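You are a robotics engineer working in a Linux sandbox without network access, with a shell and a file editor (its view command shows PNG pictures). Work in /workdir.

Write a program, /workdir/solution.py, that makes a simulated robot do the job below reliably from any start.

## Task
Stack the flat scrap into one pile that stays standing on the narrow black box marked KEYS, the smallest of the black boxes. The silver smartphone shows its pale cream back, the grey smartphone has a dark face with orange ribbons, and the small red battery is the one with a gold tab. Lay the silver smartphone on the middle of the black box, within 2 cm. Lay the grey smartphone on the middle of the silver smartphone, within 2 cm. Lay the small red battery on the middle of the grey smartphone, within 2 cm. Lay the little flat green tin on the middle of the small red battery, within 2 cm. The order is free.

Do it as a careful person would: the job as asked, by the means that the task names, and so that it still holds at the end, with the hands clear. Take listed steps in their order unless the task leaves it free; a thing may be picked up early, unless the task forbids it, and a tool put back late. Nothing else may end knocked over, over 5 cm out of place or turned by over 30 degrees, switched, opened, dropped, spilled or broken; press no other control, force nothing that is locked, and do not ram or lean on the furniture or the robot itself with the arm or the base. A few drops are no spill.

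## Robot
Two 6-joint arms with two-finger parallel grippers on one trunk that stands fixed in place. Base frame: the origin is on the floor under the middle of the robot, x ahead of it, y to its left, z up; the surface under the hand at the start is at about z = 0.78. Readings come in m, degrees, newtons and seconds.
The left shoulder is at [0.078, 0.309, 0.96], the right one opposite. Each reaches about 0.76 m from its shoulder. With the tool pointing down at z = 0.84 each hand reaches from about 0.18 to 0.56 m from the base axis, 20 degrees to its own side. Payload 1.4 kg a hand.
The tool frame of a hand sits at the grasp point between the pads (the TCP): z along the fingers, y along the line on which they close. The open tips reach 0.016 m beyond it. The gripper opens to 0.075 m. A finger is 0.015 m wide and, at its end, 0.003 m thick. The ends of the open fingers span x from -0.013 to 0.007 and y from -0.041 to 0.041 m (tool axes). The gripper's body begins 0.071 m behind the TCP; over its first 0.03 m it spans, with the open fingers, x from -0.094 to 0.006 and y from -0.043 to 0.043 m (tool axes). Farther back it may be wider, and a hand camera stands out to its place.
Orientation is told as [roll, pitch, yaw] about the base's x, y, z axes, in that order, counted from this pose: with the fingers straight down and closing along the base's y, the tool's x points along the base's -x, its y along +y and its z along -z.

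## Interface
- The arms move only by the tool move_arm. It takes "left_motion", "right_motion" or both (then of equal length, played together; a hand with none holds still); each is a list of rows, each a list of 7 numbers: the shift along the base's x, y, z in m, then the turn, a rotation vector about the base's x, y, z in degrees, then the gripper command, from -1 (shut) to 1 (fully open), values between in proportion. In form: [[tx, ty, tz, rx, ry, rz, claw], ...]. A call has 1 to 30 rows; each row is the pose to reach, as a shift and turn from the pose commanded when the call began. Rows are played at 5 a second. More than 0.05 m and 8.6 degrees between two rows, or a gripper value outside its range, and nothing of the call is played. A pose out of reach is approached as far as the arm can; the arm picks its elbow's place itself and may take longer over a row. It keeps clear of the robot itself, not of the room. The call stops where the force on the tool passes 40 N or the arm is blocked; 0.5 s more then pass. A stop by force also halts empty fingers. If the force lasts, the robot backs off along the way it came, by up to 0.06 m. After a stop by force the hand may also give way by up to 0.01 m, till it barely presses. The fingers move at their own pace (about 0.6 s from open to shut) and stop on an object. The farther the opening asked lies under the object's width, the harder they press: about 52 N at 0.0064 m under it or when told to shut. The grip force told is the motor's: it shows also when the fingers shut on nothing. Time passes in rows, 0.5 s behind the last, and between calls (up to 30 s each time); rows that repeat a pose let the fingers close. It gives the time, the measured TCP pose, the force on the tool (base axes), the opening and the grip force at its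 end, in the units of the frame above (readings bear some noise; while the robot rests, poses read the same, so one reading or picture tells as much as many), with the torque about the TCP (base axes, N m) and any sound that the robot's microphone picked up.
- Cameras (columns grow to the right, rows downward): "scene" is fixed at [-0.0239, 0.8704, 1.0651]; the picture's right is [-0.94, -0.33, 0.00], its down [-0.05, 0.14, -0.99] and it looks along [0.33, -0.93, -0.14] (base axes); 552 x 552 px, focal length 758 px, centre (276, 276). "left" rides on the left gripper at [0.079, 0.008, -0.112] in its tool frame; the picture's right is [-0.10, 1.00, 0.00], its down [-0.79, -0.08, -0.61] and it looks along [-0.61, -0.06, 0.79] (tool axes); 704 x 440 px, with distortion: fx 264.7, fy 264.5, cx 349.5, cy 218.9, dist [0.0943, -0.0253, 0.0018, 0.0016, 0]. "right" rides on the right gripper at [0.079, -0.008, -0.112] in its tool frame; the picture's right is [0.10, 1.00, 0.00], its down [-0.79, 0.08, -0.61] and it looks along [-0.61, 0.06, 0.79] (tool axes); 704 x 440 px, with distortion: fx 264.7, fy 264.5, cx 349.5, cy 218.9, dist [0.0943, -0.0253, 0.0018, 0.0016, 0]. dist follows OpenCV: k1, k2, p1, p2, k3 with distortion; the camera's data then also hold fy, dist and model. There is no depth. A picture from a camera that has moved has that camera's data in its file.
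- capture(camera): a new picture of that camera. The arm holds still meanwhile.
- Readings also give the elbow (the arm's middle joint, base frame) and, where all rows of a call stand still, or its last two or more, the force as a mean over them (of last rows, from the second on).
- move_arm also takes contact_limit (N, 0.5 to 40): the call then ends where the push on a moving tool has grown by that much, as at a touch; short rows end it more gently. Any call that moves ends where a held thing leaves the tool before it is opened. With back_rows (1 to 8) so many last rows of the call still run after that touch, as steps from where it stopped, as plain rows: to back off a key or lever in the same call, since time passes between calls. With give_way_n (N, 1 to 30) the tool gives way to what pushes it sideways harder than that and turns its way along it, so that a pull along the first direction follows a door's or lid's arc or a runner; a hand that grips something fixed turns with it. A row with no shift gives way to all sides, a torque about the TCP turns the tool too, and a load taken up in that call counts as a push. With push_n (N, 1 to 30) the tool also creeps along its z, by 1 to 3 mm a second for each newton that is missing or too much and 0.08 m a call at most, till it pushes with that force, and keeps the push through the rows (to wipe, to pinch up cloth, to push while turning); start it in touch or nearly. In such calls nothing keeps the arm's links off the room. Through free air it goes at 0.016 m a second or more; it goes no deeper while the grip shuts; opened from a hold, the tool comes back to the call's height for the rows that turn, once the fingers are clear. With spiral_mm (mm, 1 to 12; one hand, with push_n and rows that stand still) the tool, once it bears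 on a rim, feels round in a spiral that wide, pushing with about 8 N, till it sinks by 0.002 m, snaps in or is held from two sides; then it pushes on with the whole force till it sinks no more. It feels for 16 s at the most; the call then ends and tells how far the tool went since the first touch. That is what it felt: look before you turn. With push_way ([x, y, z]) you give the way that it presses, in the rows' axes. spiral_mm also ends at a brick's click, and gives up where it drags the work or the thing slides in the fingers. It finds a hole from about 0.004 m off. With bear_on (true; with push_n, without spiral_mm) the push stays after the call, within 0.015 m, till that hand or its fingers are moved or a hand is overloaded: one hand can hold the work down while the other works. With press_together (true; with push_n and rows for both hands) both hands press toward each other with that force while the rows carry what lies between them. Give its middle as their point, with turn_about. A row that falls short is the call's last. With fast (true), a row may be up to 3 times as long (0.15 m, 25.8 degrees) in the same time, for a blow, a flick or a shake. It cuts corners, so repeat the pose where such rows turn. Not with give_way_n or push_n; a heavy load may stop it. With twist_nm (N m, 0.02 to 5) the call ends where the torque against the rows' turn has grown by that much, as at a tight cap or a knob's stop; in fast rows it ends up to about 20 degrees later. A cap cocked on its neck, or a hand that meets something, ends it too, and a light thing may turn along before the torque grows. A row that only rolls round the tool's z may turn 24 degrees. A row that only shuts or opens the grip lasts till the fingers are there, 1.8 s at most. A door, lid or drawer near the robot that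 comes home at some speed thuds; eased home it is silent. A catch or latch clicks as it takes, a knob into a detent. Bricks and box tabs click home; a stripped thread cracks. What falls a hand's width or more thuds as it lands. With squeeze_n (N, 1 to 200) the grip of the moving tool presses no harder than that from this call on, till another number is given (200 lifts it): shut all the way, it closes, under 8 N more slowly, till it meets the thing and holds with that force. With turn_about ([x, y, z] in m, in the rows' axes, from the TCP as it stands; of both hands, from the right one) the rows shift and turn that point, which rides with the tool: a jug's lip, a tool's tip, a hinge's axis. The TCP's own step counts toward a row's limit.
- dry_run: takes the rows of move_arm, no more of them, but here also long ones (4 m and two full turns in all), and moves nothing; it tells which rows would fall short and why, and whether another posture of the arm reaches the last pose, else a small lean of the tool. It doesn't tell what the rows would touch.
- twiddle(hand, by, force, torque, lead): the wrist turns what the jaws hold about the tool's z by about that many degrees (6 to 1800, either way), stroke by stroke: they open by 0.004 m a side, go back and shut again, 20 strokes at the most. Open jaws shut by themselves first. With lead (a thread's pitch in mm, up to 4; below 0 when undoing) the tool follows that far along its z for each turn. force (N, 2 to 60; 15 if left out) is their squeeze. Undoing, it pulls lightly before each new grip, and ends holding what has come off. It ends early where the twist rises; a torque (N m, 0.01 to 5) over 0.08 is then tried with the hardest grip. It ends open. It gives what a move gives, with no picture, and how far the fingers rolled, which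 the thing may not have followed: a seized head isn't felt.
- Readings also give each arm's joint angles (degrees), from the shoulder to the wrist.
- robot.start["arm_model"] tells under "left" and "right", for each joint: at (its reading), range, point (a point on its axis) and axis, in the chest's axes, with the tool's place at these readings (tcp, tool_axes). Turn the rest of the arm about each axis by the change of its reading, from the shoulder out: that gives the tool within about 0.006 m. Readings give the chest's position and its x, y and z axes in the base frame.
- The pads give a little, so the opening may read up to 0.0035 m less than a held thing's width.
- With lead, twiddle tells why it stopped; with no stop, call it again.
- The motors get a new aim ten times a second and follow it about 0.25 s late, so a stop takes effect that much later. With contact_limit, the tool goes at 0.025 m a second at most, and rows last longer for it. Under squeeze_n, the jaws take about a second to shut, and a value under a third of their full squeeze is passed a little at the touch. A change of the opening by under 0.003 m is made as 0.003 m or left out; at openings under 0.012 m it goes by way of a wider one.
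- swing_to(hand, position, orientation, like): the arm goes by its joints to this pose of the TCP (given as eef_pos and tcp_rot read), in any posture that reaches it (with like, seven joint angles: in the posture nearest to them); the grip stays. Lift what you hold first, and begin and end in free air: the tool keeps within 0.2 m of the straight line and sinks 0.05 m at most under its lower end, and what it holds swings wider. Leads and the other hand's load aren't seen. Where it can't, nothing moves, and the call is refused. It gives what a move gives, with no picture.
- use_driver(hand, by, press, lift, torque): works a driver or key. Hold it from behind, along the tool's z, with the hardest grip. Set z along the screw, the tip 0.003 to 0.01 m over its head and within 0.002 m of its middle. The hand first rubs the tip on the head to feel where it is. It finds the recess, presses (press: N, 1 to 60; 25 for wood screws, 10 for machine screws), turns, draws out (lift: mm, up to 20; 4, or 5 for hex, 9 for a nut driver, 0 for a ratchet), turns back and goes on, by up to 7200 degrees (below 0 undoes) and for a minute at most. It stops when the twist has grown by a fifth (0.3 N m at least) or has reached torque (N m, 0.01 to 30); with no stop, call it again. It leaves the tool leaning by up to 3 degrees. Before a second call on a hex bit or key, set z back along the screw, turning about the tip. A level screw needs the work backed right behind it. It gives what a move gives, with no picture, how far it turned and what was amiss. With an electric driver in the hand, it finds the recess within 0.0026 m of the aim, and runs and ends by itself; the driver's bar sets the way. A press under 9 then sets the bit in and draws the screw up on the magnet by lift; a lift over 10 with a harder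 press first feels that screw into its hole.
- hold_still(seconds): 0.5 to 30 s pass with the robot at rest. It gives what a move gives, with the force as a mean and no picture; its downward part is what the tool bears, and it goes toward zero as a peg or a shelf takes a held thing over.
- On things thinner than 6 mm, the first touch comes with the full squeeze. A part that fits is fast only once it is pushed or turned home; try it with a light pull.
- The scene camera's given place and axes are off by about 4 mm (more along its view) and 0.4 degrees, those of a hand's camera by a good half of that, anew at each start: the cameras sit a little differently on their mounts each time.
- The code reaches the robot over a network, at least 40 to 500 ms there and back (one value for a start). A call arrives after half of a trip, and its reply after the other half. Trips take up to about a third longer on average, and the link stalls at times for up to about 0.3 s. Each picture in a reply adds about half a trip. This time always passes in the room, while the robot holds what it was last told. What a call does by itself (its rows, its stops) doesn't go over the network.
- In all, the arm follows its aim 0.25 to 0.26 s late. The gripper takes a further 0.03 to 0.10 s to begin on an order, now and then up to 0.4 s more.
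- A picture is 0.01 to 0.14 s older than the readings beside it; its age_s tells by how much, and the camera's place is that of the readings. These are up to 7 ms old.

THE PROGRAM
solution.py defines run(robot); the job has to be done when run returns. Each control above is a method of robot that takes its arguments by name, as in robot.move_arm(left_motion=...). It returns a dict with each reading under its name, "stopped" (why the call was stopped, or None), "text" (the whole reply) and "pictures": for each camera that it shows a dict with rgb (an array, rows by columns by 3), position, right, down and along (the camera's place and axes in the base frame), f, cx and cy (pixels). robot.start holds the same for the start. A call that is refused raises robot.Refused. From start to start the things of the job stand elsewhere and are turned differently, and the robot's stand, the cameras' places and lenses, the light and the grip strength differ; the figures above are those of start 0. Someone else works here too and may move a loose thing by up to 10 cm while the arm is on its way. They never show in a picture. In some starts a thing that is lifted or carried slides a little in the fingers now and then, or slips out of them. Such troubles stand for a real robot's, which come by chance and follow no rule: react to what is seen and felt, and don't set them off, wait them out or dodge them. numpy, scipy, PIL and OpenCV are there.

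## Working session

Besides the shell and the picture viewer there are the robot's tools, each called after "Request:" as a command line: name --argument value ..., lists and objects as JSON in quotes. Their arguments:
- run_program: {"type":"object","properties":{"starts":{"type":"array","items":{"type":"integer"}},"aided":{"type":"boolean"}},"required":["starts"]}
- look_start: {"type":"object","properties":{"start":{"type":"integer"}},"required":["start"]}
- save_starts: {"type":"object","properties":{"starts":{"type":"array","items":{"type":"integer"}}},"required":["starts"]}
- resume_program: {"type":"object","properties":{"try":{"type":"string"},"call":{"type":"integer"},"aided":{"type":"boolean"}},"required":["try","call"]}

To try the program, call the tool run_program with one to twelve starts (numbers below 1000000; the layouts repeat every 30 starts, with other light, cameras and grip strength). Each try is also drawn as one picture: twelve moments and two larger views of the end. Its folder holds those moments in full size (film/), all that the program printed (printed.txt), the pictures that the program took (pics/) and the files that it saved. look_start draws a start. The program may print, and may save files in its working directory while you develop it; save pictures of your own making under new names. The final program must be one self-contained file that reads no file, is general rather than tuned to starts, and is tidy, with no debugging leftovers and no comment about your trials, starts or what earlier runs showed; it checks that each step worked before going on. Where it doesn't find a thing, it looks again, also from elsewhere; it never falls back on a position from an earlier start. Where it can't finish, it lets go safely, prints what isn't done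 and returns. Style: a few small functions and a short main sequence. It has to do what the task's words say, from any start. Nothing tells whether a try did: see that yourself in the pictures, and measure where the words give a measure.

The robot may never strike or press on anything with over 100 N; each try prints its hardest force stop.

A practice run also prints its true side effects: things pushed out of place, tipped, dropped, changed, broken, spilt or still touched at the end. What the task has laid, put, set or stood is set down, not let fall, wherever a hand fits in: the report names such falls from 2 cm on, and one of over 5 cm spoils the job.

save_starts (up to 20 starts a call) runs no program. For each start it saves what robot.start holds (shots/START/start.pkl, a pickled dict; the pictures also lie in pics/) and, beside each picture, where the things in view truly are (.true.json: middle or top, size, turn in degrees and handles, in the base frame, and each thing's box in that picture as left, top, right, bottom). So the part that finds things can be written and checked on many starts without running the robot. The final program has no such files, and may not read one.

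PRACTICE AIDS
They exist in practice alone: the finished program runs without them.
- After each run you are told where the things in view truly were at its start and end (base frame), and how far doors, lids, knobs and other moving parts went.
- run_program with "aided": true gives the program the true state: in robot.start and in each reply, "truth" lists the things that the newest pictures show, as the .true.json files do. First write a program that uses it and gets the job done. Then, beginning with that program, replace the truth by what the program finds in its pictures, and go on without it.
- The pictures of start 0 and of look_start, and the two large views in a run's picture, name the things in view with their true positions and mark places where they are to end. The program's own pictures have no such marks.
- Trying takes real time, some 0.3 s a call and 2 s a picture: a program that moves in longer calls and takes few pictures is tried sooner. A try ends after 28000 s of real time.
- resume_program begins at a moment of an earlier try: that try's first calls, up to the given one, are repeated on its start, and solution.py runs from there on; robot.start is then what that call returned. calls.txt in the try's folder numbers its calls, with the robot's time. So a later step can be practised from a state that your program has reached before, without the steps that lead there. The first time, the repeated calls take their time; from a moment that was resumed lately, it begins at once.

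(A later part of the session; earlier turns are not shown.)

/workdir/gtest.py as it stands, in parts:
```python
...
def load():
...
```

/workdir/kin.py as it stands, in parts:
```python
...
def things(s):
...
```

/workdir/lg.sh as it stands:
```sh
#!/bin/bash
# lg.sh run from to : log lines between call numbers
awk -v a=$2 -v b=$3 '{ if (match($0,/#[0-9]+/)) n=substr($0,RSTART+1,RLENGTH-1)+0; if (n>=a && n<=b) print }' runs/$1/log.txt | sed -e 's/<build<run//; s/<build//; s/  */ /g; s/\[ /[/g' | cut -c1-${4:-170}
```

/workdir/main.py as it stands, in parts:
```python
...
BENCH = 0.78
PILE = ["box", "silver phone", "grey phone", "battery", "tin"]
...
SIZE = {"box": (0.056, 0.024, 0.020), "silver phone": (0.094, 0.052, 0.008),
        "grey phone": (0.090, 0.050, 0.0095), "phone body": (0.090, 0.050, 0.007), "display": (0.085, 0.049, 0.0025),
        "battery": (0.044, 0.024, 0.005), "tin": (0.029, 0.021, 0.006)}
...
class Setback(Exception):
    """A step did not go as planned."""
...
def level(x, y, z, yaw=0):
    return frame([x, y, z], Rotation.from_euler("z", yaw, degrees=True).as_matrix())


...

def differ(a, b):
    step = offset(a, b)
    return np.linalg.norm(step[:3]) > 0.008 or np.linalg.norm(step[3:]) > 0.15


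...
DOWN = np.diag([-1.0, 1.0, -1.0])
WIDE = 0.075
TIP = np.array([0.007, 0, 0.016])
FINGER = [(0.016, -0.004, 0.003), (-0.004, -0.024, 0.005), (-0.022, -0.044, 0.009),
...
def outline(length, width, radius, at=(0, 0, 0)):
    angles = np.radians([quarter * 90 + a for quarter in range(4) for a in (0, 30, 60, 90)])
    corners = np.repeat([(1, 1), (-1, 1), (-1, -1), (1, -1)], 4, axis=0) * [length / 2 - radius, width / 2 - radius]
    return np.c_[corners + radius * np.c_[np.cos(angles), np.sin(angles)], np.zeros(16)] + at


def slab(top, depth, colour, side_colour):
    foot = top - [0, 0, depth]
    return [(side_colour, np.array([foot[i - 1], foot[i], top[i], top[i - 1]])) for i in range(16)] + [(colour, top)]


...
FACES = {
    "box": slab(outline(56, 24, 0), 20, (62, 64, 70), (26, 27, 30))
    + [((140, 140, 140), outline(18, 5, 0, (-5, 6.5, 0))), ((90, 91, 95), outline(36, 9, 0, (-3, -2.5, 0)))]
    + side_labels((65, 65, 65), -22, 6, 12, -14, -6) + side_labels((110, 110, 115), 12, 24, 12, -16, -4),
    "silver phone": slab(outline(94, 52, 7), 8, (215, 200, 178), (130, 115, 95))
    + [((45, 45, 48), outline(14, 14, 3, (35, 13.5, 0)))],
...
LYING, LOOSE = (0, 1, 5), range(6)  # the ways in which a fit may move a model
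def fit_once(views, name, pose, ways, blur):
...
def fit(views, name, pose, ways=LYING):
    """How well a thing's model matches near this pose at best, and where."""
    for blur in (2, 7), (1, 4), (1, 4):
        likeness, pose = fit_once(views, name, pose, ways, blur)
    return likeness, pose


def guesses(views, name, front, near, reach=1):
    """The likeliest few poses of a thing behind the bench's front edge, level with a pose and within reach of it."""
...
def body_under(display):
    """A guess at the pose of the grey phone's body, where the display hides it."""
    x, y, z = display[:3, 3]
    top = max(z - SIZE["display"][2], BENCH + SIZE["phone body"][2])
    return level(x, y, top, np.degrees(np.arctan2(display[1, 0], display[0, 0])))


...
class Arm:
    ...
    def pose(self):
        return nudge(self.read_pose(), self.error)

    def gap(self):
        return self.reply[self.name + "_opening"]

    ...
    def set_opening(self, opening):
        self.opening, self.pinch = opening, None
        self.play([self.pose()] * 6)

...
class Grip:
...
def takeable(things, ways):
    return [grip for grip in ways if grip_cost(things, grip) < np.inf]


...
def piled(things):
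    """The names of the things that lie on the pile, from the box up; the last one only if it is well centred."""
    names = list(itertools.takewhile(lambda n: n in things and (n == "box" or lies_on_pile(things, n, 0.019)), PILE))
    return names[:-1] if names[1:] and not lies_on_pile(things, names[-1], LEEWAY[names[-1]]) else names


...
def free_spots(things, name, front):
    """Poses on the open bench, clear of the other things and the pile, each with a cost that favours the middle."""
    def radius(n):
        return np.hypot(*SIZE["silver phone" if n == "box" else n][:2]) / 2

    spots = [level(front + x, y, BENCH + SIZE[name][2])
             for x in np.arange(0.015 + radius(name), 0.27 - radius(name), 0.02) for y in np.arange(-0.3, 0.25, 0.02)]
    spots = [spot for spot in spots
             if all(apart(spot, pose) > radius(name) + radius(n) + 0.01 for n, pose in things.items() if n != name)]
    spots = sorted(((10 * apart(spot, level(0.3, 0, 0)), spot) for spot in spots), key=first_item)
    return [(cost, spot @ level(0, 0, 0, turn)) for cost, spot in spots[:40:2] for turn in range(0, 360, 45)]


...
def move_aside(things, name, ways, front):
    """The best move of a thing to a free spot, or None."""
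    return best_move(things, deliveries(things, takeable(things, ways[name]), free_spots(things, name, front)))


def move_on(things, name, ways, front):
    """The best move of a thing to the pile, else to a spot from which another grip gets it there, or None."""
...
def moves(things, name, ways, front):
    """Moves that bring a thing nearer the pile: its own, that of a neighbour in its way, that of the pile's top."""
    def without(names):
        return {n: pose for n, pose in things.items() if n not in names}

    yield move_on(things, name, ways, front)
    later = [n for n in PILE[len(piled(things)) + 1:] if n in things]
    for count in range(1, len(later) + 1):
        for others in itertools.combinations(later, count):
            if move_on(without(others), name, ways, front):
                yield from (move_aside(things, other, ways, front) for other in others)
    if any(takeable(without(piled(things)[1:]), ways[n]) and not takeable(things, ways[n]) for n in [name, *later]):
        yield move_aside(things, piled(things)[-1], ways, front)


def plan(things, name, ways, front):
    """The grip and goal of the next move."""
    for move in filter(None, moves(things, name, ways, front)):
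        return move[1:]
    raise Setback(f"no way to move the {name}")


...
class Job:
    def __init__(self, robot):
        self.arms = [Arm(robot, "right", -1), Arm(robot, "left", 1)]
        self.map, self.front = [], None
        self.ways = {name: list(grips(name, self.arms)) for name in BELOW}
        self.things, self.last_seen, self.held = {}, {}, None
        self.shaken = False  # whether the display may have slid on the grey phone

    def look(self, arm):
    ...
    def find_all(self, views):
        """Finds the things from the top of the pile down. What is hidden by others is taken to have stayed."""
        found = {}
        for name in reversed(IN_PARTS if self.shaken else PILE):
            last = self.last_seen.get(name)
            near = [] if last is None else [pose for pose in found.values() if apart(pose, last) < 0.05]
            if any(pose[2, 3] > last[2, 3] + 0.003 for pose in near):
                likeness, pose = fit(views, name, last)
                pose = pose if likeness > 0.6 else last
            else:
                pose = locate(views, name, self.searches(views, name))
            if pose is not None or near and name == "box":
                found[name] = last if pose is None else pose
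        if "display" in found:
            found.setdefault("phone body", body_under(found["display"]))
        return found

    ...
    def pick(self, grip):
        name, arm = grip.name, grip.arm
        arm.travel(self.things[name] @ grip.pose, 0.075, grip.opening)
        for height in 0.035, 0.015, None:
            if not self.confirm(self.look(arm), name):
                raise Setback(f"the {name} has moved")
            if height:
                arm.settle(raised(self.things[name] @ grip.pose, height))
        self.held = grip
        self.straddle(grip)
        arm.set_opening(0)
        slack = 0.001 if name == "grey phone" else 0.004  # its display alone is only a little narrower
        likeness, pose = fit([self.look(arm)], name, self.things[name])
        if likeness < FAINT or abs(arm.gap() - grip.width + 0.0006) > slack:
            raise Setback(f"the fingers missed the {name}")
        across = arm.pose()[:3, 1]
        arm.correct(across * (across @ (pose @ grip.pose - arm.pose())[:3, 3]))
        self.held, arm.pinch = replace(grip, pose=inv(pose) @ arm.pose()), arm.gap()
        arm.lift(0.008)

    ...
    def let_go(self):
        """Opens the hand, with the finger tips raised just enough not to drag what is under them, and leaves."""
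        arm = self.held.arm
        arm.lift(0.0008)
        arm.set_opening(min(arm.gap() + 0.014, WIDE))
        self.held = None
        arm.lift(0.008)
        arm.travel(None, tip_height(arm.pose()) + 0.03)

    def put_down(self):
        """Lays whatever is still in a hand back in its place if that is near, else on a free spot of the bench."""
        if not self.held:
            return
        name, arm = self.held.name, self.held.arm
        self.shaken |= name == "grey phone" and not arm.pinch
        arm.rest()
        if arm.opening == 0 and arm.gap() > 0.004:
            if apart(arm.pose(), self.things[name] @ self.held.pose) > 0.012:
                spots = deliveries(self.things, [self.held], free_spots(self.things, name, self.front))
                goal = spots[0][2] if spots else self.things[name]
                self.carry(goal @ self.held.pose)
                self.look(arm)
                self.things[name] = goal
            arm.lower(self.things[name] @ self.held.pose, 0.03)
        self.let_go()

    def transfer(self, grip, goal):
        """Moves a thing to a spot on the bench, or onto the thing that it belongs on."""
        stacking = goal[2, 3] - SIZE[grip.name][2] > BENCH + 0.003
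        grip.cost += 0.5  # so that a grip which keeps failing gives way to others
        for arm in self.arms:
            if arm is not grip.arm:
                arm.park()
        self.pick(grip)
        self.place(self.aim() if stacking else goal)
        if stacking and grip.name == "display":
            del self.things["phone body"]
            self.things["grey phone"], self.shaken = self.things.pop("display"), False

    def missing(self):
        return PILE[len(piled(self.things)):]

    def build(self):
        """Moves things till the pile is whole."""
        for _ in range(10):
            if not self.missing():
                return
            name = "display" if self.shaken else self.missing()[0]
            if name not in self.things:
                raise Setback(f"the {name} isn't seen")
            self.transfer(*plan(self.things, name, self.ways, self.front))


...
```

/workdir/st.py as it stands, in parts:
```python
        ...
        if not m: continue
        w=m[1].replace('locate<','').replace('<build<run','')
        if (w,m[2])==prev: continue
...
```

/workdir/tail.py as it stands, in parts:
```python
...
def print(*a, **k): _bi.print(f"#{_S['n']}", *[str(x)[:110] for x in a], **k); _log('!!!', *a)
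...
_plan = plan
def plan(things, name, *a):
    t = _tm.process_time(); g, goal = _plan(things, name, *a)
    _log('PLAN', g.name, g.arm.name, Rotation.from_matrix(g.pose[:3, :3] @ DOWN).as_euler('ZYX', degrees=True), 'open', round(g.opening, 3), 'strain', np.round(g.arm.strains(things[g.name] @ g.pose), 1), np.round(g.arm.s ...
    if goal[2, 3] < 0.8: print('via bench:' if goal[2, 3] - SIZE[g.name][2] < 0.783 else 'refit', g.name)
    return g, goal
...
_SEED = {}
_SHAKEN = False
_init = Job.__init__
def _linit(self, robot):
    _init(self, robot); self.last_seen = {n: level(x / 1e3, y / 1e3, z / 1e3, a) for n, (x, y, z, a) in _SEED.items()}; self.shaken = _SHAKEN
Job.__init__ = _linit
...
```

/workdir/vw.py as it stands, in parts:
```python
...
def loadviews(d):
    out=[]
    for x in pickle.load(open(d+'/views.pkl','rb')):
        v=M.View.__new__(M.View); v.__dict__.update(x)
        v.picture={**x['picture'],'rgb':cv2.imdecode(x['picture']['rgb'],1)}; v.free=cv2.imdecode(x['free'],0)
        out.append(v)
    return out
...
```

View /workdir/body_a.png

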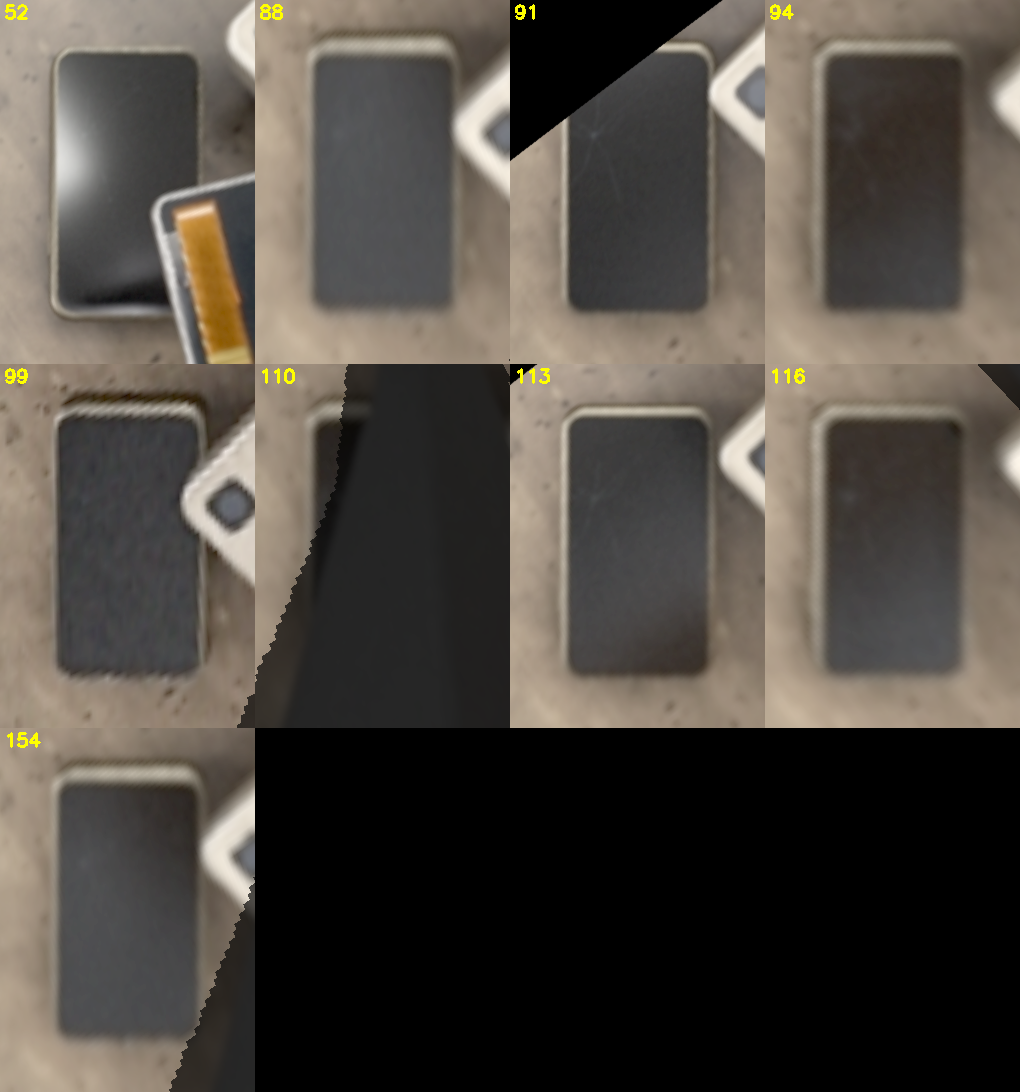

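```bash
cd /workdir && export OMP_NUM_THREADS=1 OPENBLAS_NUM_THREADS=1 && cat > bodytest2.py <<'E'
import sys,numpy as np,main as M,vw
from main import *
np.set_printoptions(precision=1,suppress=True,linewidth=200)
def p6(T): return np.r_[T[:3,3]*1e3,Rotation.from_matrix(T[:3,:3]).as_euler('ZYX',degrees=True)]
cases=[]
for run,front,sets in (('020_start67',0.34,[[228],[249]]),('018_start93',0.236,[[299,302,305,310,313,316],[352,355,358,363,366,369],[465,468,471,476,479,482]]),('023_start132',0.287,[[52],[91],[88,91,94,99,102,105]])):
    V={v.n:v for v in vw.loadviews('runs/'+run)}
    for ns in sets:
        views=[V[n] for n in ns]
        r=max((fit(views,'phone body',p) for p in guesses(views,'phone body',front,level(0,0,.787))),key=first_item)
        cases.append((run,ns,views,r[1])); print(run,ns,round(r[0],2),p6(r[1]))
for side in (65,58,49),(95,85,70),(120,112,98),(150,141,123):
  for rim in (150,141,123),(120,112,98):
    for face in (35,20):
        M.FACES['phone body']=slab(outline(90,50,6),7,rim,side)+[((face,)*3,outline(87,47,5))]
        print(side,rim,face,' '.join(f"{fit(v,'phone body',T)[0]:.2f}/{fit(v,'phone body',T,LOOSE)[0]:.2f}" for _,_,v,T in cases))
E
python bodytest2.py
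```

```text
020_start67 [228] 0.44 [425.6 -66.8 787.  -12.5   0.    0. ]
020_start67 [249] 0.39 [ 494.2 -249.2  787.    40.3    0.     0. ]
018_start93 [299, 302, 305, 310, 313, 316] 0.64 [322.1 -87.7 787.  -47.2   0.    0. ]
018_start93 [352, 355, 358, 363, 366, 369] 0.61 [322.2 -87.8 787.  132.8   0.    0. ]
018_start93 [465, 468, 471, 476, 479, 482] 0.7 [322.2 -87.6 787.  132.5   0.    0. ]
023_start132 [52] 0.45 [ 539.4 -228.1  787.    71.9    0.     0. ]
023_start132 [91] 0.76 [ 426.3 -228.3  787.   -31.2    0.     0. ]
023_start132 [88, 91, 94, 99, 102, 105] 0.66 [ 426.1 -228.3  787.   -31.2    0.     0. ]
(65, 58, 49) (150, 141, 123) 35 0.43/0.41 0.39/0.37 0.64/0.65 0.61/0.63 0.70/0.73 0.45/0.46 0.76/0.81 0.66/0.66
(65, 58, 49) (150, 141, 123) 20 0.45/0.43 0.38/0.36 0.63/0.65 0.61/0.64 0.70/0.73 0.45/0.46 0.76/0.82 0.67/0.67
(65, 58, 49) (120, 112, 98) 35 0.42/0.40 0.40/0.39 0.60/0.62 0.57/0.61 0.66/0.70 0.46/0.47 0.74/0.81 0.64/0.64
(65, 58, 49) (120, 112, 98) 20 0.45/0.42 0.39/0.38 0.60/0.63 0.57/0.62 0.67/0.70 0.46/0.48 0.74/0.83 0.65/0.66
(95, 85, 70) (150, 141, 123) 35 0.47/0.45 0.37/0.36 0.61/0.64 0.61/0.63 0.68/0.72 0.44/0.45 0.76/0.82 0.64/0.65
(95, 85, 70) (150, 141, 123) 20 0.48/0.47 0.36/0.37 0.61/0.64 0.60/0.64 0.67/0.72 0.45/0.45 0.77/0.83 0.65/0.65
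(95, 85, 70) (120, 112, 98) 35 0.47/0.47 0.38/0.37 0.57/0.61 0.57/0.61 0.64/0.69 0.45/0.46 0.74/0.82 0.62/0.63
(95, 85, 70) (120, 112, 98) 20 0.47/0.47 0.37/0.38 0.58/0.62 0.57/0.62 0.65/0.70 0.45/0.46 0.74/0.83 0.63/0.65
(120, 112, 98) (150, 141, 123) 35 0.48/0.47 0.35/0.35 0.57/0.62 0.58/0.62 0.64/0.69 0.44/0.44 0.75/0.81 0.60/0.62
(120, 112, 98) (150, 141, 123) 20 0.48/0.47 0.35/0.35 0.57/0.62 0.58/0.64 0.65/0.70 0.44/0.45 0.76/0.83 0.61/0.63
(120, 112, 98) (120, 112, 98) 35 0.48/0.47 0.36/0.36 0.54/0.60 0.54/0.61 0.61/0.67 0.44/0.45 0.74/0.82 0.58/0.61
(120, 112, 98) (120, 112, 98) 20 0.48/0.47 0.35/0.36 0.55/0.61 0.56/0.62 0.62/0.69 0.44/0.45 0.74/0.83 0.59/0.62
(150, 141, 123) (150, 141, 123) 35 0.49/0.47 0.33/0.33 0.55/0.62 0.57/0.62 0.62/0.69 0.43/0.43 0.75/0.81 0.59/0.61
(150, 141, 123) (150, 141, 123) 20 0.49/0.48 0.34/0.33 0.56/0.62 0.58/0.63 0.63/0.69 0.44/0.45 0.76/0.83 0.60/0.62
(150, 141, 123) (120, 112, 98) 35 0.49/0.47 0.34/0.34 0.52/0.60 0.54/0.61 0.59/0.67 0.43/0.43 0.73/0.82 0.57/0.60
(150, 141, 123) (120, 112, 98) 20 0.49/0.48 0.34/0.34 0.53/0.61 0.55/0.62 0.61/0.68 0.44/0.45 0.75/0.84 0.58/0.62
```

```bash
cd /workdir && for d in runs/*/; do f=$d/log.txt; [ -f $f ] || continue; awk -v d=$d '/^PLAN/{name=$2} /!!! Setback/{ if (name=="grey" && ($0 ~ /stopped|lost its hold|slid/)) {print d, $0; print "    " p3; print "    " p2; print "    " p1} } /^  #/{p3=p2;p2=p1;p1=$0}' $f | sed -e 's/<build<run//; s/<build//; s/  */ /g; s/\[ /[/g' | cut -c1-210; done 2>/dev/null | head -150
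```

```text
runs/009_start1/ !!! Setback: the grey phone has slid in the fingers.
 #106 t139.9 r lift<pick n2 ask[0.4 0.7 4. ] got[-0.1 0.8 3.2] rot[-0.1 0.2 0.1] z11.1 F[0.1, 0.1, -3.6] o0.049 g50.0
 #107 t141.3 r move<travel<carry n4 ask[0. 0. 36.9] got[1.6 -0.3 36.5] rot[0.1 -0.1 -0. ] z47.6 F[-1.5, -1.2, -4.2] o0.049 g49.9
 #108 t144.7 r move<travel<carry n14 ask[73.7 91.2 0.4] got[75.9 91.8 9.6] rot[-2. -1.7 0.3] z57.2 F[-4.8, -4.2, -1.8] o0.049 g49.8
runs/014_start38/ !!! Setback: the right arm stopped: stopped in row 5 (right hand): the held thing left the tool; the commanded pose is now the measured one.
 #171 t327.7 r lift<pick n2 ask[3.4 1. 4. ] got[2.9 1.3 4.2] rot[0.2 -0.1 0.1] z7.6 F[0.6, 0.5, -2.4] o0.0493 g55.2
 #172 t329.1 r lift<pick n2 ask[0.5 -0.3 4. ] got[0.9 0.3 3.5] rot[0.1 -0.1 0.1] z11.2 F[-0.1, -0.2, -3.2] o0.0493 g55.6
 #173 t331.4 r move<travel<carry n5 ask[0. 0. 36.8] got[2.2 0.9 38.9] rot[0.3 -0.3 -0.2] z50.0 F[0.7, -0.2, 0.3] o0.0 g39.8 clock: 331.4
runs/014_start45/ !!! Setback: the right arm stopped: stopped in row 6 (right hand): the held thing left the tool; the commanded pose is now the measured one.
 #115 t163.9 r lift<pick n2 ask[2.6 2.6 4. ] got[1.6 2.4 4.2] rot[0. 0.2 0. ] z6.6 F[1.1, 0.1, -3.0] o0.0492 g59.3
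 #116 t164.8 r lift<pick n2 ask[1. 0.2 4. ] got[1.1 0.4 2.9] rot[0. 0.1 0. ] z9.5 F[0.0, -0.4, -3.9] o0.0492 g58.6
 #117 t166.8 r move<travel<carry n6 ask[0. 0. 38.5] got[1.8 1.8 40. ] rot[0.5 -0.5 0.1] z49.5 F[-1.0, -0.2, -0.3] o0.0 g43.2 clock: 166.8
runs/014_start45/ !!! Setback: the right arm stopped: stopped in row 5 (right hand): the held thing left the tool; the commanded pose is now the measured one.
 #165 t240.0 r lift<pick n2 ask[3. 1.9 4. ] got[2.1 1.3 3.2] rot[-0.2 0.5 0.1] z5.5 F[0.5, 1.0, -2.9] o0.0494 g57.9
 #166 t240.9 r lift<pick n2 ask[0.9 0.6 4. ] got[2.1 2.3 5.4] rot[0.4 -0.4 0.2] z10.8 F[1.6, 2.0, -2.7] o0.0494 g58.7
 #167 t242.7 r move<travel<carry n5 ask[0. 0. 37.2] got[-0.3 0. 37.3] rot[0.1 0. -0. ] z48.1 F[0.4, 0.9, 0.1] o0.0 g39.7 clock: 242.7
runs/016_start10/ !!! Setback: the right arm stopped: stopped in row 6 (right hand): the held thing left the tool; the commanded pose is now the measured one.
 #1286 t2207.8 r lift<pick n2 ask[0.2 0.6 4. ] got[-1.3 -0.3 1.1] rot[-0.3 0.4 -0. ] z6.8 F[0.1, -0.1, -2.4] o0.0478 g52.8
 #1287 t2208.9 r lift<pick n2 ask[1.5 0.9 4. ] got[1.5 0.8 3.8] rot[0. 0.1 0. ] z10.6 F[1.0, 1.7, -2.3] o0.0478 g52.8
 #1289 t2212.1 r move<travel<carry n6 ask[0. 0. 38.4] got[0.9 1.2 42.6] rot[0.3 -0.4 0. ] z52.2 F[1.8, 1.5, -0.3] o0.0 g40.6 clock: 2212.1
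runs/018_start80/ !!! Setback: the right hand has lost its hold.
 #147 t236.7 r lift<pick n2 ask[3.7 1.9 4. ] got[4. 2.2 5. ] rot[0. -0. 0.1] z7.9 F[2.4, 1.1, -3.7] o0.0493 g51.8
 #148 t237.7 r lift<pick n2 ask[-0.3 -0.3 4. ] got[-0.8 -0.2 3.4] rot[0. -0. 0.1] z11.3 F[-0.7, -1.1, -3.0] o0.0493 g52.3
 #150 t241.2 r move<travel<carry n6 ask[0. 0. 40.4] got[1.2 -0.1 40.5] rot[0.1 -0. -0.2] z51.1 F[0.3, 1.1, 0.1] o0.0 g37.8 clock: 241.2
runs/018_start93/ !!! Setback: the right hand has lost its hold.
 #176 t289.1 r lift<pick n2 ask[2.2 2.5 4. ] got[2.2 2.6 4.1] rot[0.2 0.1 -0.1] z5.5 F[0.8, 1.0, -3.5] o0.0494 g53.0
 #177 t290.3 r lift<pick n2 ask[0. -0.1 4. ] got[-0.8 -0.8 3. ] rot[-0.1 0.2 0.2] z8.5 F[-0.4, -0.7, -3.6] o0.0494 g52.9
 #179 t293.3 r move<travel<carry n6 ask[0. 0. 43.6] got[2.1 1.8 43.6] rot[0.7 -0.6 -0. ] z51.2 F[-0.5, 0.2, 0.0] o0.0 g35.9 clock: 293.3
runs/021_start67/ !!! Setback: the right hand has lost its hold.
 #48 t469.9 r lift<pick n2 ask[1.7 0.8 4. ] got[-1.3 -0.7 3.1] rot[-0.4 1. -0. ] z4.6 F[0.0, 0.5, -3.8] o0.0491 g57.1
 #49 t471.2 r lift<pick n2 ask[3. 1.5 4. ] got[2.5 1.4 2.5] rot[-0. 0.3 -0. ] z7.0 F[0.9, 1.7, -3.6] o0.0491 g56.7
 #50 t472.8 r lift<pick n2 ask[0.5 0.1 4. ] got[1.4 0.7 5. ] rot[0.2 -0.1 0. ] z12.0 F[-0.6, -1.4, -0.5] o0.0172 g56.6 clock: 472.8
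runs/021_start67/ !!! Setback: the right hand has lost its hold.
 #121 t606.9 r lower n2 ask[0. 0. 12.] got[-7.2 -1.8 0.7] rot[-0.3 1.7 -0. ] z12.1 F[-0.4, 0.2, -1.5] o0.0532 g0.1
 #122 t609.2 r set_opening n6 ask[0. 0. 0.] got[0.1 0.3 0.4] rot[-0. -0.1 0.4] z12.5 F[0.2, 0.9, -2.1] o0.0 g39.1
 #123 t610.5 r lift n2 ask[0. 0. 4.] got[1.4 -0.1 4.1] rot[0.1 -0.2 0. ] z16.6 F[3.0, 1.0, -3.1] o0.0 g39.6
runs/022_start122/ !!! Setback: the right hand has lost its hold.
 #116 t188.3 r lift<pick n2 ask[4.1 1.5 4. ] got[2.7 2.2 4.5] rot[0.2 0.2 0.1] z5.9 F[-1.9, -1.0, -2.5] o0.0492 g53.7
 #117 t189.4 r lift<pick n2 ask[1.4 -0.7 4. ] got[0.7 -0.5 2.3] rot[0.1 0.4 -0.1] z8.2 F[-0.3, -0.4, -3.6] o0.0492 g54.2
 #119 t192.2 r move<travel<carry n6 ask[0. 0. 43.1] got[3.3 1.7 43.1] rot[0.3 -0.6 -0.1] z50.9 F[-0.5, -0.2, 0.5] o0.0 g39.1 clock: 192.2
runs/022_start132/ !!! Setback: the right hand has lost its hold.
 #116 t168.2 r lift<pick n2 ask[0.2 0.6 4. ] got[-0.1 0.2 2.4] rot[-0.1 0.1 0. ] z8.9 F[1.1, -0.9, -4.1] o0.0492 g58.8
 #118 t171.2 r move<travel<carry n6 ask[0. 0. 43.5] got[0.8 -0.4 43.5] rot[-0. 0.1 -0.1] z51.5 F[0.4, -0.5, -4.0] o0.0492 g58.9
 #119 t174.9 r move<travel<carry n25 ask[131.2 -1.8 -0. ] got[86.3 -1.8 9.8] rot[1.6 3.9 -40.7] z61.9 F[0.3, 0.2, -0.3] o0.0 g40.9 clock: 174.9
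```

```bash
cd /workdir && ./lg.sh 022_start132 119 330 150 | grep -E '!!!|PLAN|FOUND grey|set_opening|FIT pick|CORRECT' | head -40; echo; ./lg.sh 022_start132 143 175 150
```

```text
!!! Setback: the right hand has lost its hold.
FOUND grey phone [417.4 -254.6 789.6 -15.1 -2.8 11.3]
PLAN grey phone right [0. 0. 0.] open 0.072 strain [-1.7 -1.6 -4. -5.4] [-0.2 -0.4 -5.6 -6.1] to [445.9 -153.1 817.5 14.1 0. 0. ] cpu 0.4
!!! Setback: something is in the fingers' way.
FOUND grey phone [417.5 -254.6 789.6 -14.9 -2.9 11.3]
PLAN grey phone right [0. -10. 0.] open 0.072 strain [-2.5 -2.3 -3.2 -5.2] [-0.9 -1.3 -4.8 -6. ] to [445.7 -153.1 817.5 13.9 0. 0. ] cpu 0.5
!!! Setback: something is in the fingers' way.
FOUND grey phone [417.3 -254.7 789.6 -15.2 -2.8 11.3]
PLAN grey phone right [0. 0. 0.] open 0.072 strain [-1.7 -1.5 -4.1 -5.4] [-0.1 -0.4 -5.7 -6.1] to [446. -153.2 817.5 13.9 0. 0. ] cpu 0.5
!!! Setback: something is in the fingers' way.
FOUND grey phone [417.4 -254.6 789.6 -15.1 -2.8 11.3]
PLAN grey phone right [0. -10. 0.] open 0.072 strain [-2.5 -2.3 -3.2 -5.2] [-0.9 -1.3 -4.8 -6. ] to [445.9 -152.9 817.5 14.1 0. 0. ] cpu 0.5
!!! Setback: something is in the fingers' way.
FOUND grey phone [417.3 -254.6 789.6 -15.1 -2.8 11.3]
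PLAN grey phone right [0. -20. 0.] open 0.072 strain [-3.3 -3.1 -2.4 -5. ] [-1.8 -2.1 -4. -6. ] to [445.9 -153. 817.5 14.1 0. 0. ] cpu 0.5
!!! Setback: something is in the fingers' way.

 #143 t213.4 l move<travel<park n11 ask[-14.2 178.8 3.7] got[-18.1 179.8 4.1] rot[0.3 0.3 0.1] z184.4 F[-1.5, -2.3, -1.1] o0.0751 g0.1
SURVEY 19064 front 0.269
 guess tin s=0.79 at[529.4 -210.2 786. 155.3 0. 0. ]
 guess battery s=0.79 at[524.6 -26.2 785. -90.6 0. 0. ]
 guess grey phone s=0.42 at[416.4 -256. 789.5 -20.1 0. 0. ]
 FIT locate<find_all<survey grey phone s=0.73 own[0.4 1.6 0.1 11.4 -2.3 5.3] at[417.4 -254.6 789.6 -15.1 -2.8 11.3]
 guess silver phone s=0.79 at[445.9 -153.1 808. -165.9 0. 0. ]
 FIT find_all<survey<run box s=0.05 own[-2.8 0.3 0. 0. 0. 0.3] at[445.4 -155.1 800. -163.2 0. 0. ]
FOUND box [442.6 -155.5 800. -163.4 0. 0. ]
FOUND silver phone [445.9 -153.1 808. -165.9 0. 0. ]
FOUND grey phone [417.4 -254.6 789.6 -15.1 -2.8 11.3]
FOUND battery [524.6 -26.2 785. -90.6 0. 0. ]
FOUND tin [529.4 -210.2 786. 155.3 0. 0. ]
PLAN grey phone right [0. 0. 0.] open 0.072 strain [-1.7 -1.6 -4. -5.4] [-0.2 -0.4 -5.6 -6.1] to [445.9 -153.1 817.5 14.1 0. 0. ] cpu 0.4
 #145 t226.7 r move<travel<pick n14 ask[137. 169.8 -112. ] got[135.8 167.1 -110.2] rot[-0.7 -2. 0.1] z76.6 F[-4.2, -0.4, -0.5] o0.0722 g0.1
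LOOK #147 specks 1614 change[-8.8 9.3 1.3 2.6 3.5 -0.2] err[-6.9 -4.9 -2.1 -2.1 4.4 -3.7] tipz 78.4
 guess grey phone s=0.75 at[417.7 -254.8 789.6 -14.7 -2.9 11.3]
 #148 t232.0 r move<settle<pick n7 ask[10.2 -6.8 -43.1] got[14.9 -4.6 -41.6] rot[0.7 -0.3 -0.1] z36.5 F[1.1, -0.5, 2.2] o0.0722 g0.0
 #149 t233.0 r move<settle<pick n2 ask[-4.7 -2.2 -1.5] got[-6.4 -2.2 -5.6] rot[-0. 0.6 0.2] z31.0 F[-2.5, -0.4, -0.3] o0.0722 g0.1
 #150 t234.0 r move<settle<pick n2 ask[1.7 -0. 4.1] got[-1.1 -0.1 0.5] rot[0. 0.8 0.2] z31.5 F[-0.4, 0.7, -1.9] o0.0722 g0.2
 #151 t234.9 r move<settle<pick n2 ask[2.8 0.1 3.6] got[2.9 -0.4 2.4] rot[-0.2 0. 0.1] z33.8 F[3.1, 0.6, -1.9] o0.0722 g0.1
LOOK #152 specks 1036 change[-1. 1.8 -0.7 0.2 -0. 0. ] err[-7.8 -3.1 -2.8 -1.9 4.4 -3.7] tipz 33.1
 guess grey phone s=0.79 at[417.5 -254.7 789.6 -14.7 -2.9 11.3]
 #153 t238.8 r move<settle<pick n4 ask[0.8 -1.2 -18.1] got[6.1 -0.1 -6.5] rot[-0.1 -1.7 0.1] z26.5 F[-0.1, 0.0, 1.8] o0.0722 g0.1
 #154 t240.0 r move<settle<pick n3 ask[-5.3 -1.1 -11.6] got[-7.2 -0.8 -14.6] rot[-0. 0.3 -0.1] z12.0 F[-3.1, -0.1, 2.2] o0.0722 g0.1
 #155 t240.9 r move<settle<pick n2 ask[1.9 -0.3 3. ] got[0.4 -0.8 0.9] rot[-0. 0.3 -0.2] z12.9 F[-4.9, 0.7, 0.7] o0.0722 g0.0
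 #156 t241.9 r move<settle<pick n2 ask[1.5 0.5 2.1] got[0.8 0.2 0.9] rot[-0.1 0.2 -0.2] z13.8 F[-3.3, 0.7, 0.0] o0.0722 g0.0
LOOK #157 specks 654 change[0.3 0.7 0.8 0. -0.1 0.1] err[-7.5 -2.4 -2. -1.9 4.3 -3.6] tipz 14.6
 guess grey phone s=0.80 at[417.5 -254.6 789.6 -14.6 -2.9 11.3]
 #158 t245.3 r lower<straddle<pick n2 ask[0.3 -0.3 -5.8] got[2.2 0. -2.3] rot[0. -0.2 0.2] z12.3 F[-1.0, 0.1, 1.8] o0.0722 g0.1
 #159 t246.3 r lower<straddle<pick n2 ask[-1.9 -0.3 -4.9] got[-0.2 -0.5 -4.6] rot[-0.1 -0.4 0.2] z7.6 F[-0.6, 0.4, 1.5] o0.0722 g0.0
 #160 t247.3 r lower<straddle<pick n2 ask[-1.7 0.2 -3. ] got[-0.1 0.2 -0.4] rot[-0.1 -0.4 0.2] z7.2 F[-0.1, 0.3, 3.1] o0.0718 g0.1
 #161 t248.2 r lower<straddle<pick n2 ask[0. 0. -2.9] got[-0.1 0. -0.2] rot[0. 0. 0.] z7.0 F[-0.4, -0.3, 4.2] o0.0718 g0.1
 #162 t249.2 r lower<straddle<pick n2 ask[0. 0. -2.8] got[0. 0.1 -0.2] rot[0. 0. 0.] z6.8 F[-0.7, -0.5, 5.9] o0.0718 g0.1
 #163 t250.2 r lower<straddle<pick n2 ask[0. 0. -2.7] got[0. 0.2 -0.3] rot[0. 0. 0.] z6.5 F[-1.0, -0.4, 8.1] o0.0718 g0.0
 #164 t251.2 r lower<straddle<pick n2 ask[0. 0. 11.5] got[-0.1 -0.3 1. ] rot[0. 0.1 -0. ] z7.5 F[-2.5, 0.5, 2.0] o0.0718 g0.1
!!! Setback: something is in the fingers' way.
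 #165 t253.9 r move<travel<survey n11 ask[0. 0. 92.5] got[-5.7 0.2 82.7] rot[0.1 2. -0.1] z90.4 F[0.4, 0.5, -2.7] o0.0722 g0.0
 #166 t255.1 r move<travel<survey n3 ask[5.7 -0.2 9.8] got[4.4 0. 9.9] rot[-0. 0.2 -0. ] z100.2 F[0.7, 0.8, -1.2] o0.0722 g0.1
 #167 t258.5 r move<travel<survey n14 ask[-168.9 166. 73.8] got[-166.1 164.6 76.9] rot[1.7 0.7 0.5] z177.2 F[-0.6, -1.5, -2.3] o0.0751 g0.0
 #170 t262.8 r move<travel<survey n11 ask[167.2 -78.6 -13.2] got[163.5 -77.5 -8.6] rot[-0.8 -0.3 0.4] z167.6 F[-5.3, -0.5, -2.1] o0.0751 g0.2
 #173 t267.2 r move<travel<survey n12 ask[-156.4 -111.1 15.4] got[-150.2 -110.6 13.1] rot[0.2 -0.5 -0.6] z181.6 F[2.9, 1.5, 1.0] o0.0751 g0.2
```

```bash
cd /workdir && cp main.py main_v10wip.py && python - <<'E'
s=open('main.py').read()
def rep(a,b):
    global s
    assert s.count(a)==1,(s.count(a),a)
    s=s.replace(a,b)
rep('''def differ(a, b):''','''def heading(pose):
    return np.degrees(np.arctan2(pose[1, 0], pose[0, 0]))


def differ(a, b):''')
rep('''        likeness, pose = fit_once(views, name, pose, ways, blur)
    return likeness, pose
''','''        likeness, pose = fit_once(views, name, pose, ways, blur)
    return likeness * (pose[2, 3] > BENCH), pose
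''')
rep('''    top = max(z - SIZE["display"][2], BENCH + SIZE["phone body"][2])
    return level(x, y, top, np.degrees(np.arctan2(display[1, 0], display[0, 0])))
''','''    return level(x, y, max(z - SIZE["display"][2], BENCH + SIZE["phone body"][2]), heading(display))
''')
rep('''    return [(cost, spot @ level(0, 0, 0, turn)) for cost, spot in spots[:40:2] for turn in range(0, 360, 45)]
''','''    turns = [heading(things[name])] if name == "display" else range(0, 360, 45)
    return [(cost, spot @ level(0, 0, 0, turn)) for cost, spot in spots[:40:2] for turn in turns]
''')
rep('''    later = [n for n in PILE[len(piled(things)) + 1:] if n in things]
    for count in range(1, len(later) + 1):
        for others in itertools.combinations(later, count):
            if move_on(without(others), name, ways, front):
                yield from (move_aside(things, other, ways, front) for other in others)
    if any(takeable(without(piled(things)[1:]), ways[n]) and not takeable(things, ways[n]) for n in [name, *later]):
        yield move_aside(things, piled(things)[-1], ways, front)


def plan(things, name, ways, front):
    """The grip and goal of the next move."""
    for move in filter(None, moves(things, name, ways, front)):
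        return move[1:]
    raise Setback(f"no way to move the {name}")
''','''    pile = piled(things)
    loose = [n for n in PILE[1:] if n in things and n != name and (n not in pile or name == "display")]
    for count in range(1, len(loose) + 1):
        for others in itertools.combinations(loose, count):
            if move_on(without(others), name, ways, front):
                yield from (move_aside(things, other, ways, front) for other in others)
    if any(takeable(without(pile[1:]), ways[n]) and not takeable(things, ways[n]) for n in {name, *loose} - {*pile}):
        yield move_aside(things, pile[-1], ways, front)


def plan(things, name, ways, front):
    """The grip and goal of the next move, or None."""
    return next((move[1:] for move in moves(things, name, ways, front) if move), None)
''')
rep('''        self.shaken = False  # whether the display may have slid on the grey phone
''','''        self.mishaps = 0  # with the grey phone

    def in_parts(self):
        """Whether the display is taken to have slid on the grey phone, so that it has to be laid back first."""
        return self.mishaps > 1
''')
rep("IN_PARTS if self.shaken else PILE","IN_PARTS if self.in_parts() else PILE")
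rep('''        arm.set_opening(0)
''','''        arm.set_opening(grip.width - BITE)
''')
rep('''WIDE = 0.075
''','''WIDE, BITE = 0.075, 0.008  # the full opening, and how far under a thing's width the fingers press with full force
''')
rep("arm.set_opening(min(arm.gap() + 0.014, WIDE))","arm.set_opening(min(arm.gap() + 0.014, self.held.opening))")
rep('''        self.shaken |= name == "grey phone" and not arm.pinch
''','''        self.mishaps += name == "grey phone"
''')
rep("if arm.opening == 0 and arm.gap() > 0.004:","if arm.gap() > arm.opening + 0.003:")
rep('''self.things["grey phone"], self.shaken = self.things.pop("display"), False''','''self.things["grey phone"], self.mishaps = self.things.pop("display"), 0''')
rep('''            name = "display" if self.shaken else self.missing()[0]
            if name not in self.things:
                raise Setback(f"the {name} isn't seen")
            self.transfer(*plan(self.things, name, self.ways, self.front))
''','''            name = "display" if self.in_parts() else self.missing()[0]
            move = name in self.things and plan(self.things, name, self.ways, self.front)
            if not move:
                self.mishaps = 0
                raise Setback(f"the {name} isn't seen or can't be taken")
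            self.transfer(*move)
''')
open('main.py','w').write(s)
t=open('tail.py').read()
t=t.replace("IN_PARTS if self.shaken else PILE","IN_PARTS if self.in_parts() else PILE").replace("self.shaken = _SHAKEN","self.mishaps = _MISHAPS").replace("_SHAKEN = False","_MISHAPS = 0")
t=t.replace("t = _tm.process_time(); g, goal = _plan(things, name, *a)\n","t = _tm.process_time(); m = _plan(things, name, *a)\n    if not m: return m\n    g, goal = m\n")
open('tail.py','w').write(t)
E
awk 'length>120' main.py; export OMP_NUM_THREADS=1 OPENBLAS_NUM_THREADS=1; cat plantest.py; python - <<'E'
import main as m, numpy as np, pickle
class R: start=pickle.load(open('shots/12/start.pkl','rb'))
j=m.Job(R)
L=m.level
th={'box':L(.4426,-.1555,.8,-163.4),'silver phone':L(.4458,-.1531,.808,-165.9),'phone body':L(.4261,-.2283,.787,-31.1),'display':L(.3507,-.0017,.7825,-15),'battery':L(.5244,-.0264,.785,-91),'tin':L(.5292,-.2102,.786,-24.6)}
for i in range(9):
    miss=m.PILE[len(m.piled(th)):]
    if not miss: break
    name='display' if 'display' in th else miss[0]
    g,goal=m.plan(th,name,j.ways,0.285)
    print(g.name,g.arm.name,goal[:3,3].round(3),round(m.heading(goal)))
    th[g.name]=goal
    if g.name=='display' and goal[2,3]>0.786: del th['phone body']; th['grey phone']=th.pop('display')
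E
```

```text
import sys,time,pickle,numpy as np, main as M, kin
from multiprocessing import Pool
class R: pass
NAMES={'box':'box','silver phone':'silver','grey phone':'grey','battery':'battery','tin':'tin'}
def one(s):
    r=R(); r.start=pickle.load(open(f'shots/{s%30}/start.pkl','rb'))
    job=M.Job(r); th=kin.things(s%30)
    things={n:M.level(*th[k]['centre'][:2],M.BENCH+M.SIZE[n][2],th[k]['yaw']) for n,k in NAMES.items()}
    front=things['grey phone'][0,3]-0.085
    rng=np.random.default_rng(s)
    if s>=30:
        for a in job.arms: a.error=np.r_[rng.normal(0,0.005,3),rng.normal(0,0.04,3)]
    out=[]; t=time.time()
    for _ in range(10):
        k=len(M.piled(things))
        if k==5: break
        try: g,goal=M.plan(things,M.PILE[k],job.ways,front)
        except M.Setback as e: out.append('FAIL '+str(e)); break
        e=M.Rotation.from_matrix(g.pose[:3,:3]@M.DOWN).as_euler('ZYX',degrees=True).round().astype(int)
        rel=np.degrees(M.offset(goal,things[M.BELOW[g.name]])[5])
        out.append(f"{g.name[:3]} {g.arm.name[0]} {e[0]},{-e[1]}{' narrow' if g.opening-g.width<0.02 else ''} c{M.grip_cost(things,g):.1f} "+(f"t{rel:.0f} d{M.apart(goal,things[M.BELOW[g.name]])*1e3:.0f} C{M.grip_cost(things|{g.name:goal},g):.1f}" if goal[2,3]>0.8 else f"SPOT{goal[:2,3].round(2)}"))
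        things[g.name]=goal
    return f"{s}: "+' | '.join(out)+f" {time.time()-t:.0f}s"
if __name__=='__main__':
    with Pool(2) as p:
        for l in p.map(one,range(int(sys.argv[1]),int(sys.argv[2]))): print(l)
silver phone right [0.354 0.12  0.788] -135
display right [ 0.426 -0.228  0.79 ] -31
silver phone right [ 0.443 -0.156  0.808] 167
grey phone right [ 0.443 -0.156  0.818] 17
battery right [ 0.45  -0.155  0.822] -103
tin right [ 0.45  -0.155  0.828] -103
```

```bash
cd /workdir && cat > mkres.sh <<'E'
#!/bin/bash
# mkres.sh "seed dict" mishaps [extra files]
seed="$1"; m="$2"; shift; shift
cat main.py tail.py "$@" | sed -e "s/^_SEED = {}/_SEED = $seed/; s/^_MISHAPS = 0/_MISHAPS = $m/" > solution.py
grep -n '^_SEED\|^_MISHAPS' solution.py
E
chmod +x mkres.sh; ./mkres.sh "{'box': (442.6,-155.5,800,-163.4), 'silver phone': (445.9,-153.1,808,-165.9)}" 1
```

```text
1051:_SEED = {'box': (442.6,-155.5,800,-163.4), 'silver phone': (445.9,-153.1,808,-165.9)}
1052:_MISHAPS = 1
```

Request:
resume_program --try "022_start132" --call 122

```text
start 132: the program ran to its end; ended at 1532 s after 850 calls; force stops 0; side effects: stack display was pushed out of place; picture: runs/024_start132/film.png
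truly, at the start (base frame, m): old smartphone middle [0.413, 0.11, 0.784], turned -90.0 degrees; spares box middle [0.449, -0.151, 0.79], turned -162.0 degrees; old smartphone middle [0.37, -0.22, 0.783], turned -90.0 degrees; small scrap battery middle [0.53, -0.02, 0.782], turned -90.0 degrees; solder wick tin middle [0.536, -0.205, 0.783], turned 155.0 degrees; phone display middle [0.37, -0.218, 0.795], turned -93.0 degrees; masking tape roll middle [0.668, 0.299, 0.928], turned 0.0 degrees; iron cord middle [0.602, -0.352, 0.786]; card reader middle [0.651, 0.268, 0.784], turned -178.0 degrees; earphone bud middle [0.646, 0.172, 1.078], turned -91.0 degrees
truly, at the end (base frame, m): old smartphone middle [0.434, -0.088, 0.784], turned -160.0 degrees; spares box middle [0.45, -0.151, 0.79], turned -162.0 degrees; old smartphone middle [0.433, -0.224, 0.783], turned -31.0 degrees; small scrap battery middle [0.53, -0.02, 0.782], turned -90.0 degrees; solder wick tin middle [0.536, -0.205, 0.783], turned 155.0 degrees; iron cord middle [0.602, -0.352, 0.786]; masking tape roll middle [0.668, 0.299, 0.928], turned 0.0 degrees; soldering iron middle [0.615, -0.624, 0.811], turned 0.0 degrees; card reader middle [0.651, 0.268, 0.784], turned -178.0 degrees; earphone bud middle [0.646, 0.172, 1.078], turned -91.0 degrees
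truly, parts that move: station heat knob turns from -120 (shut) to 120 (open) degrees: -120 at the start, -120 to -120 on the way, -120 at the end; station power switch turns from -10 (shut) to 10 (open) degrees: -10 at the start, -10 to -10 on the way, -10 at the end
#38 Setback: the fingers missed the grey phone.
#78 refit display
#96 Setback: the fingers missed the display.
#132 refit display
#152 Setback: the fingers missed the display.
#189 refit display
#207 Setback: the fingers missed the display.
#244 refit display
#274 Setback: the phone body isn't where the display can be laid on it.
#276 Setback: the right hand has lost its hold.
#308 via bench: silver phone
#330 Setback: the right hand has lost its hold.
#364 refit display
#383 Setback: the fingers missed the display.
#418 refit display
#439 Setback: the fingers missed the display.
#476 refit display
#499 Setback: the fingers missed the display.
#537 refit display
#558 Setback: the fingers missed the display.
#596 refit display
#611 Setback: the fingers missed the display.
#649 refit display
#664 Setback: the fingers missed the display.
#701 refit display
#720 Setback: the fingers missed the display.
#757 refit display
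#773 Setback: the fingers missed the display.
#811 refit display
#828 Setback: the fingers missed the display.
#848
  Not done: the pile is unchecked or lacks these things:
  silver phone
  grey phone
  battery
  tin
```

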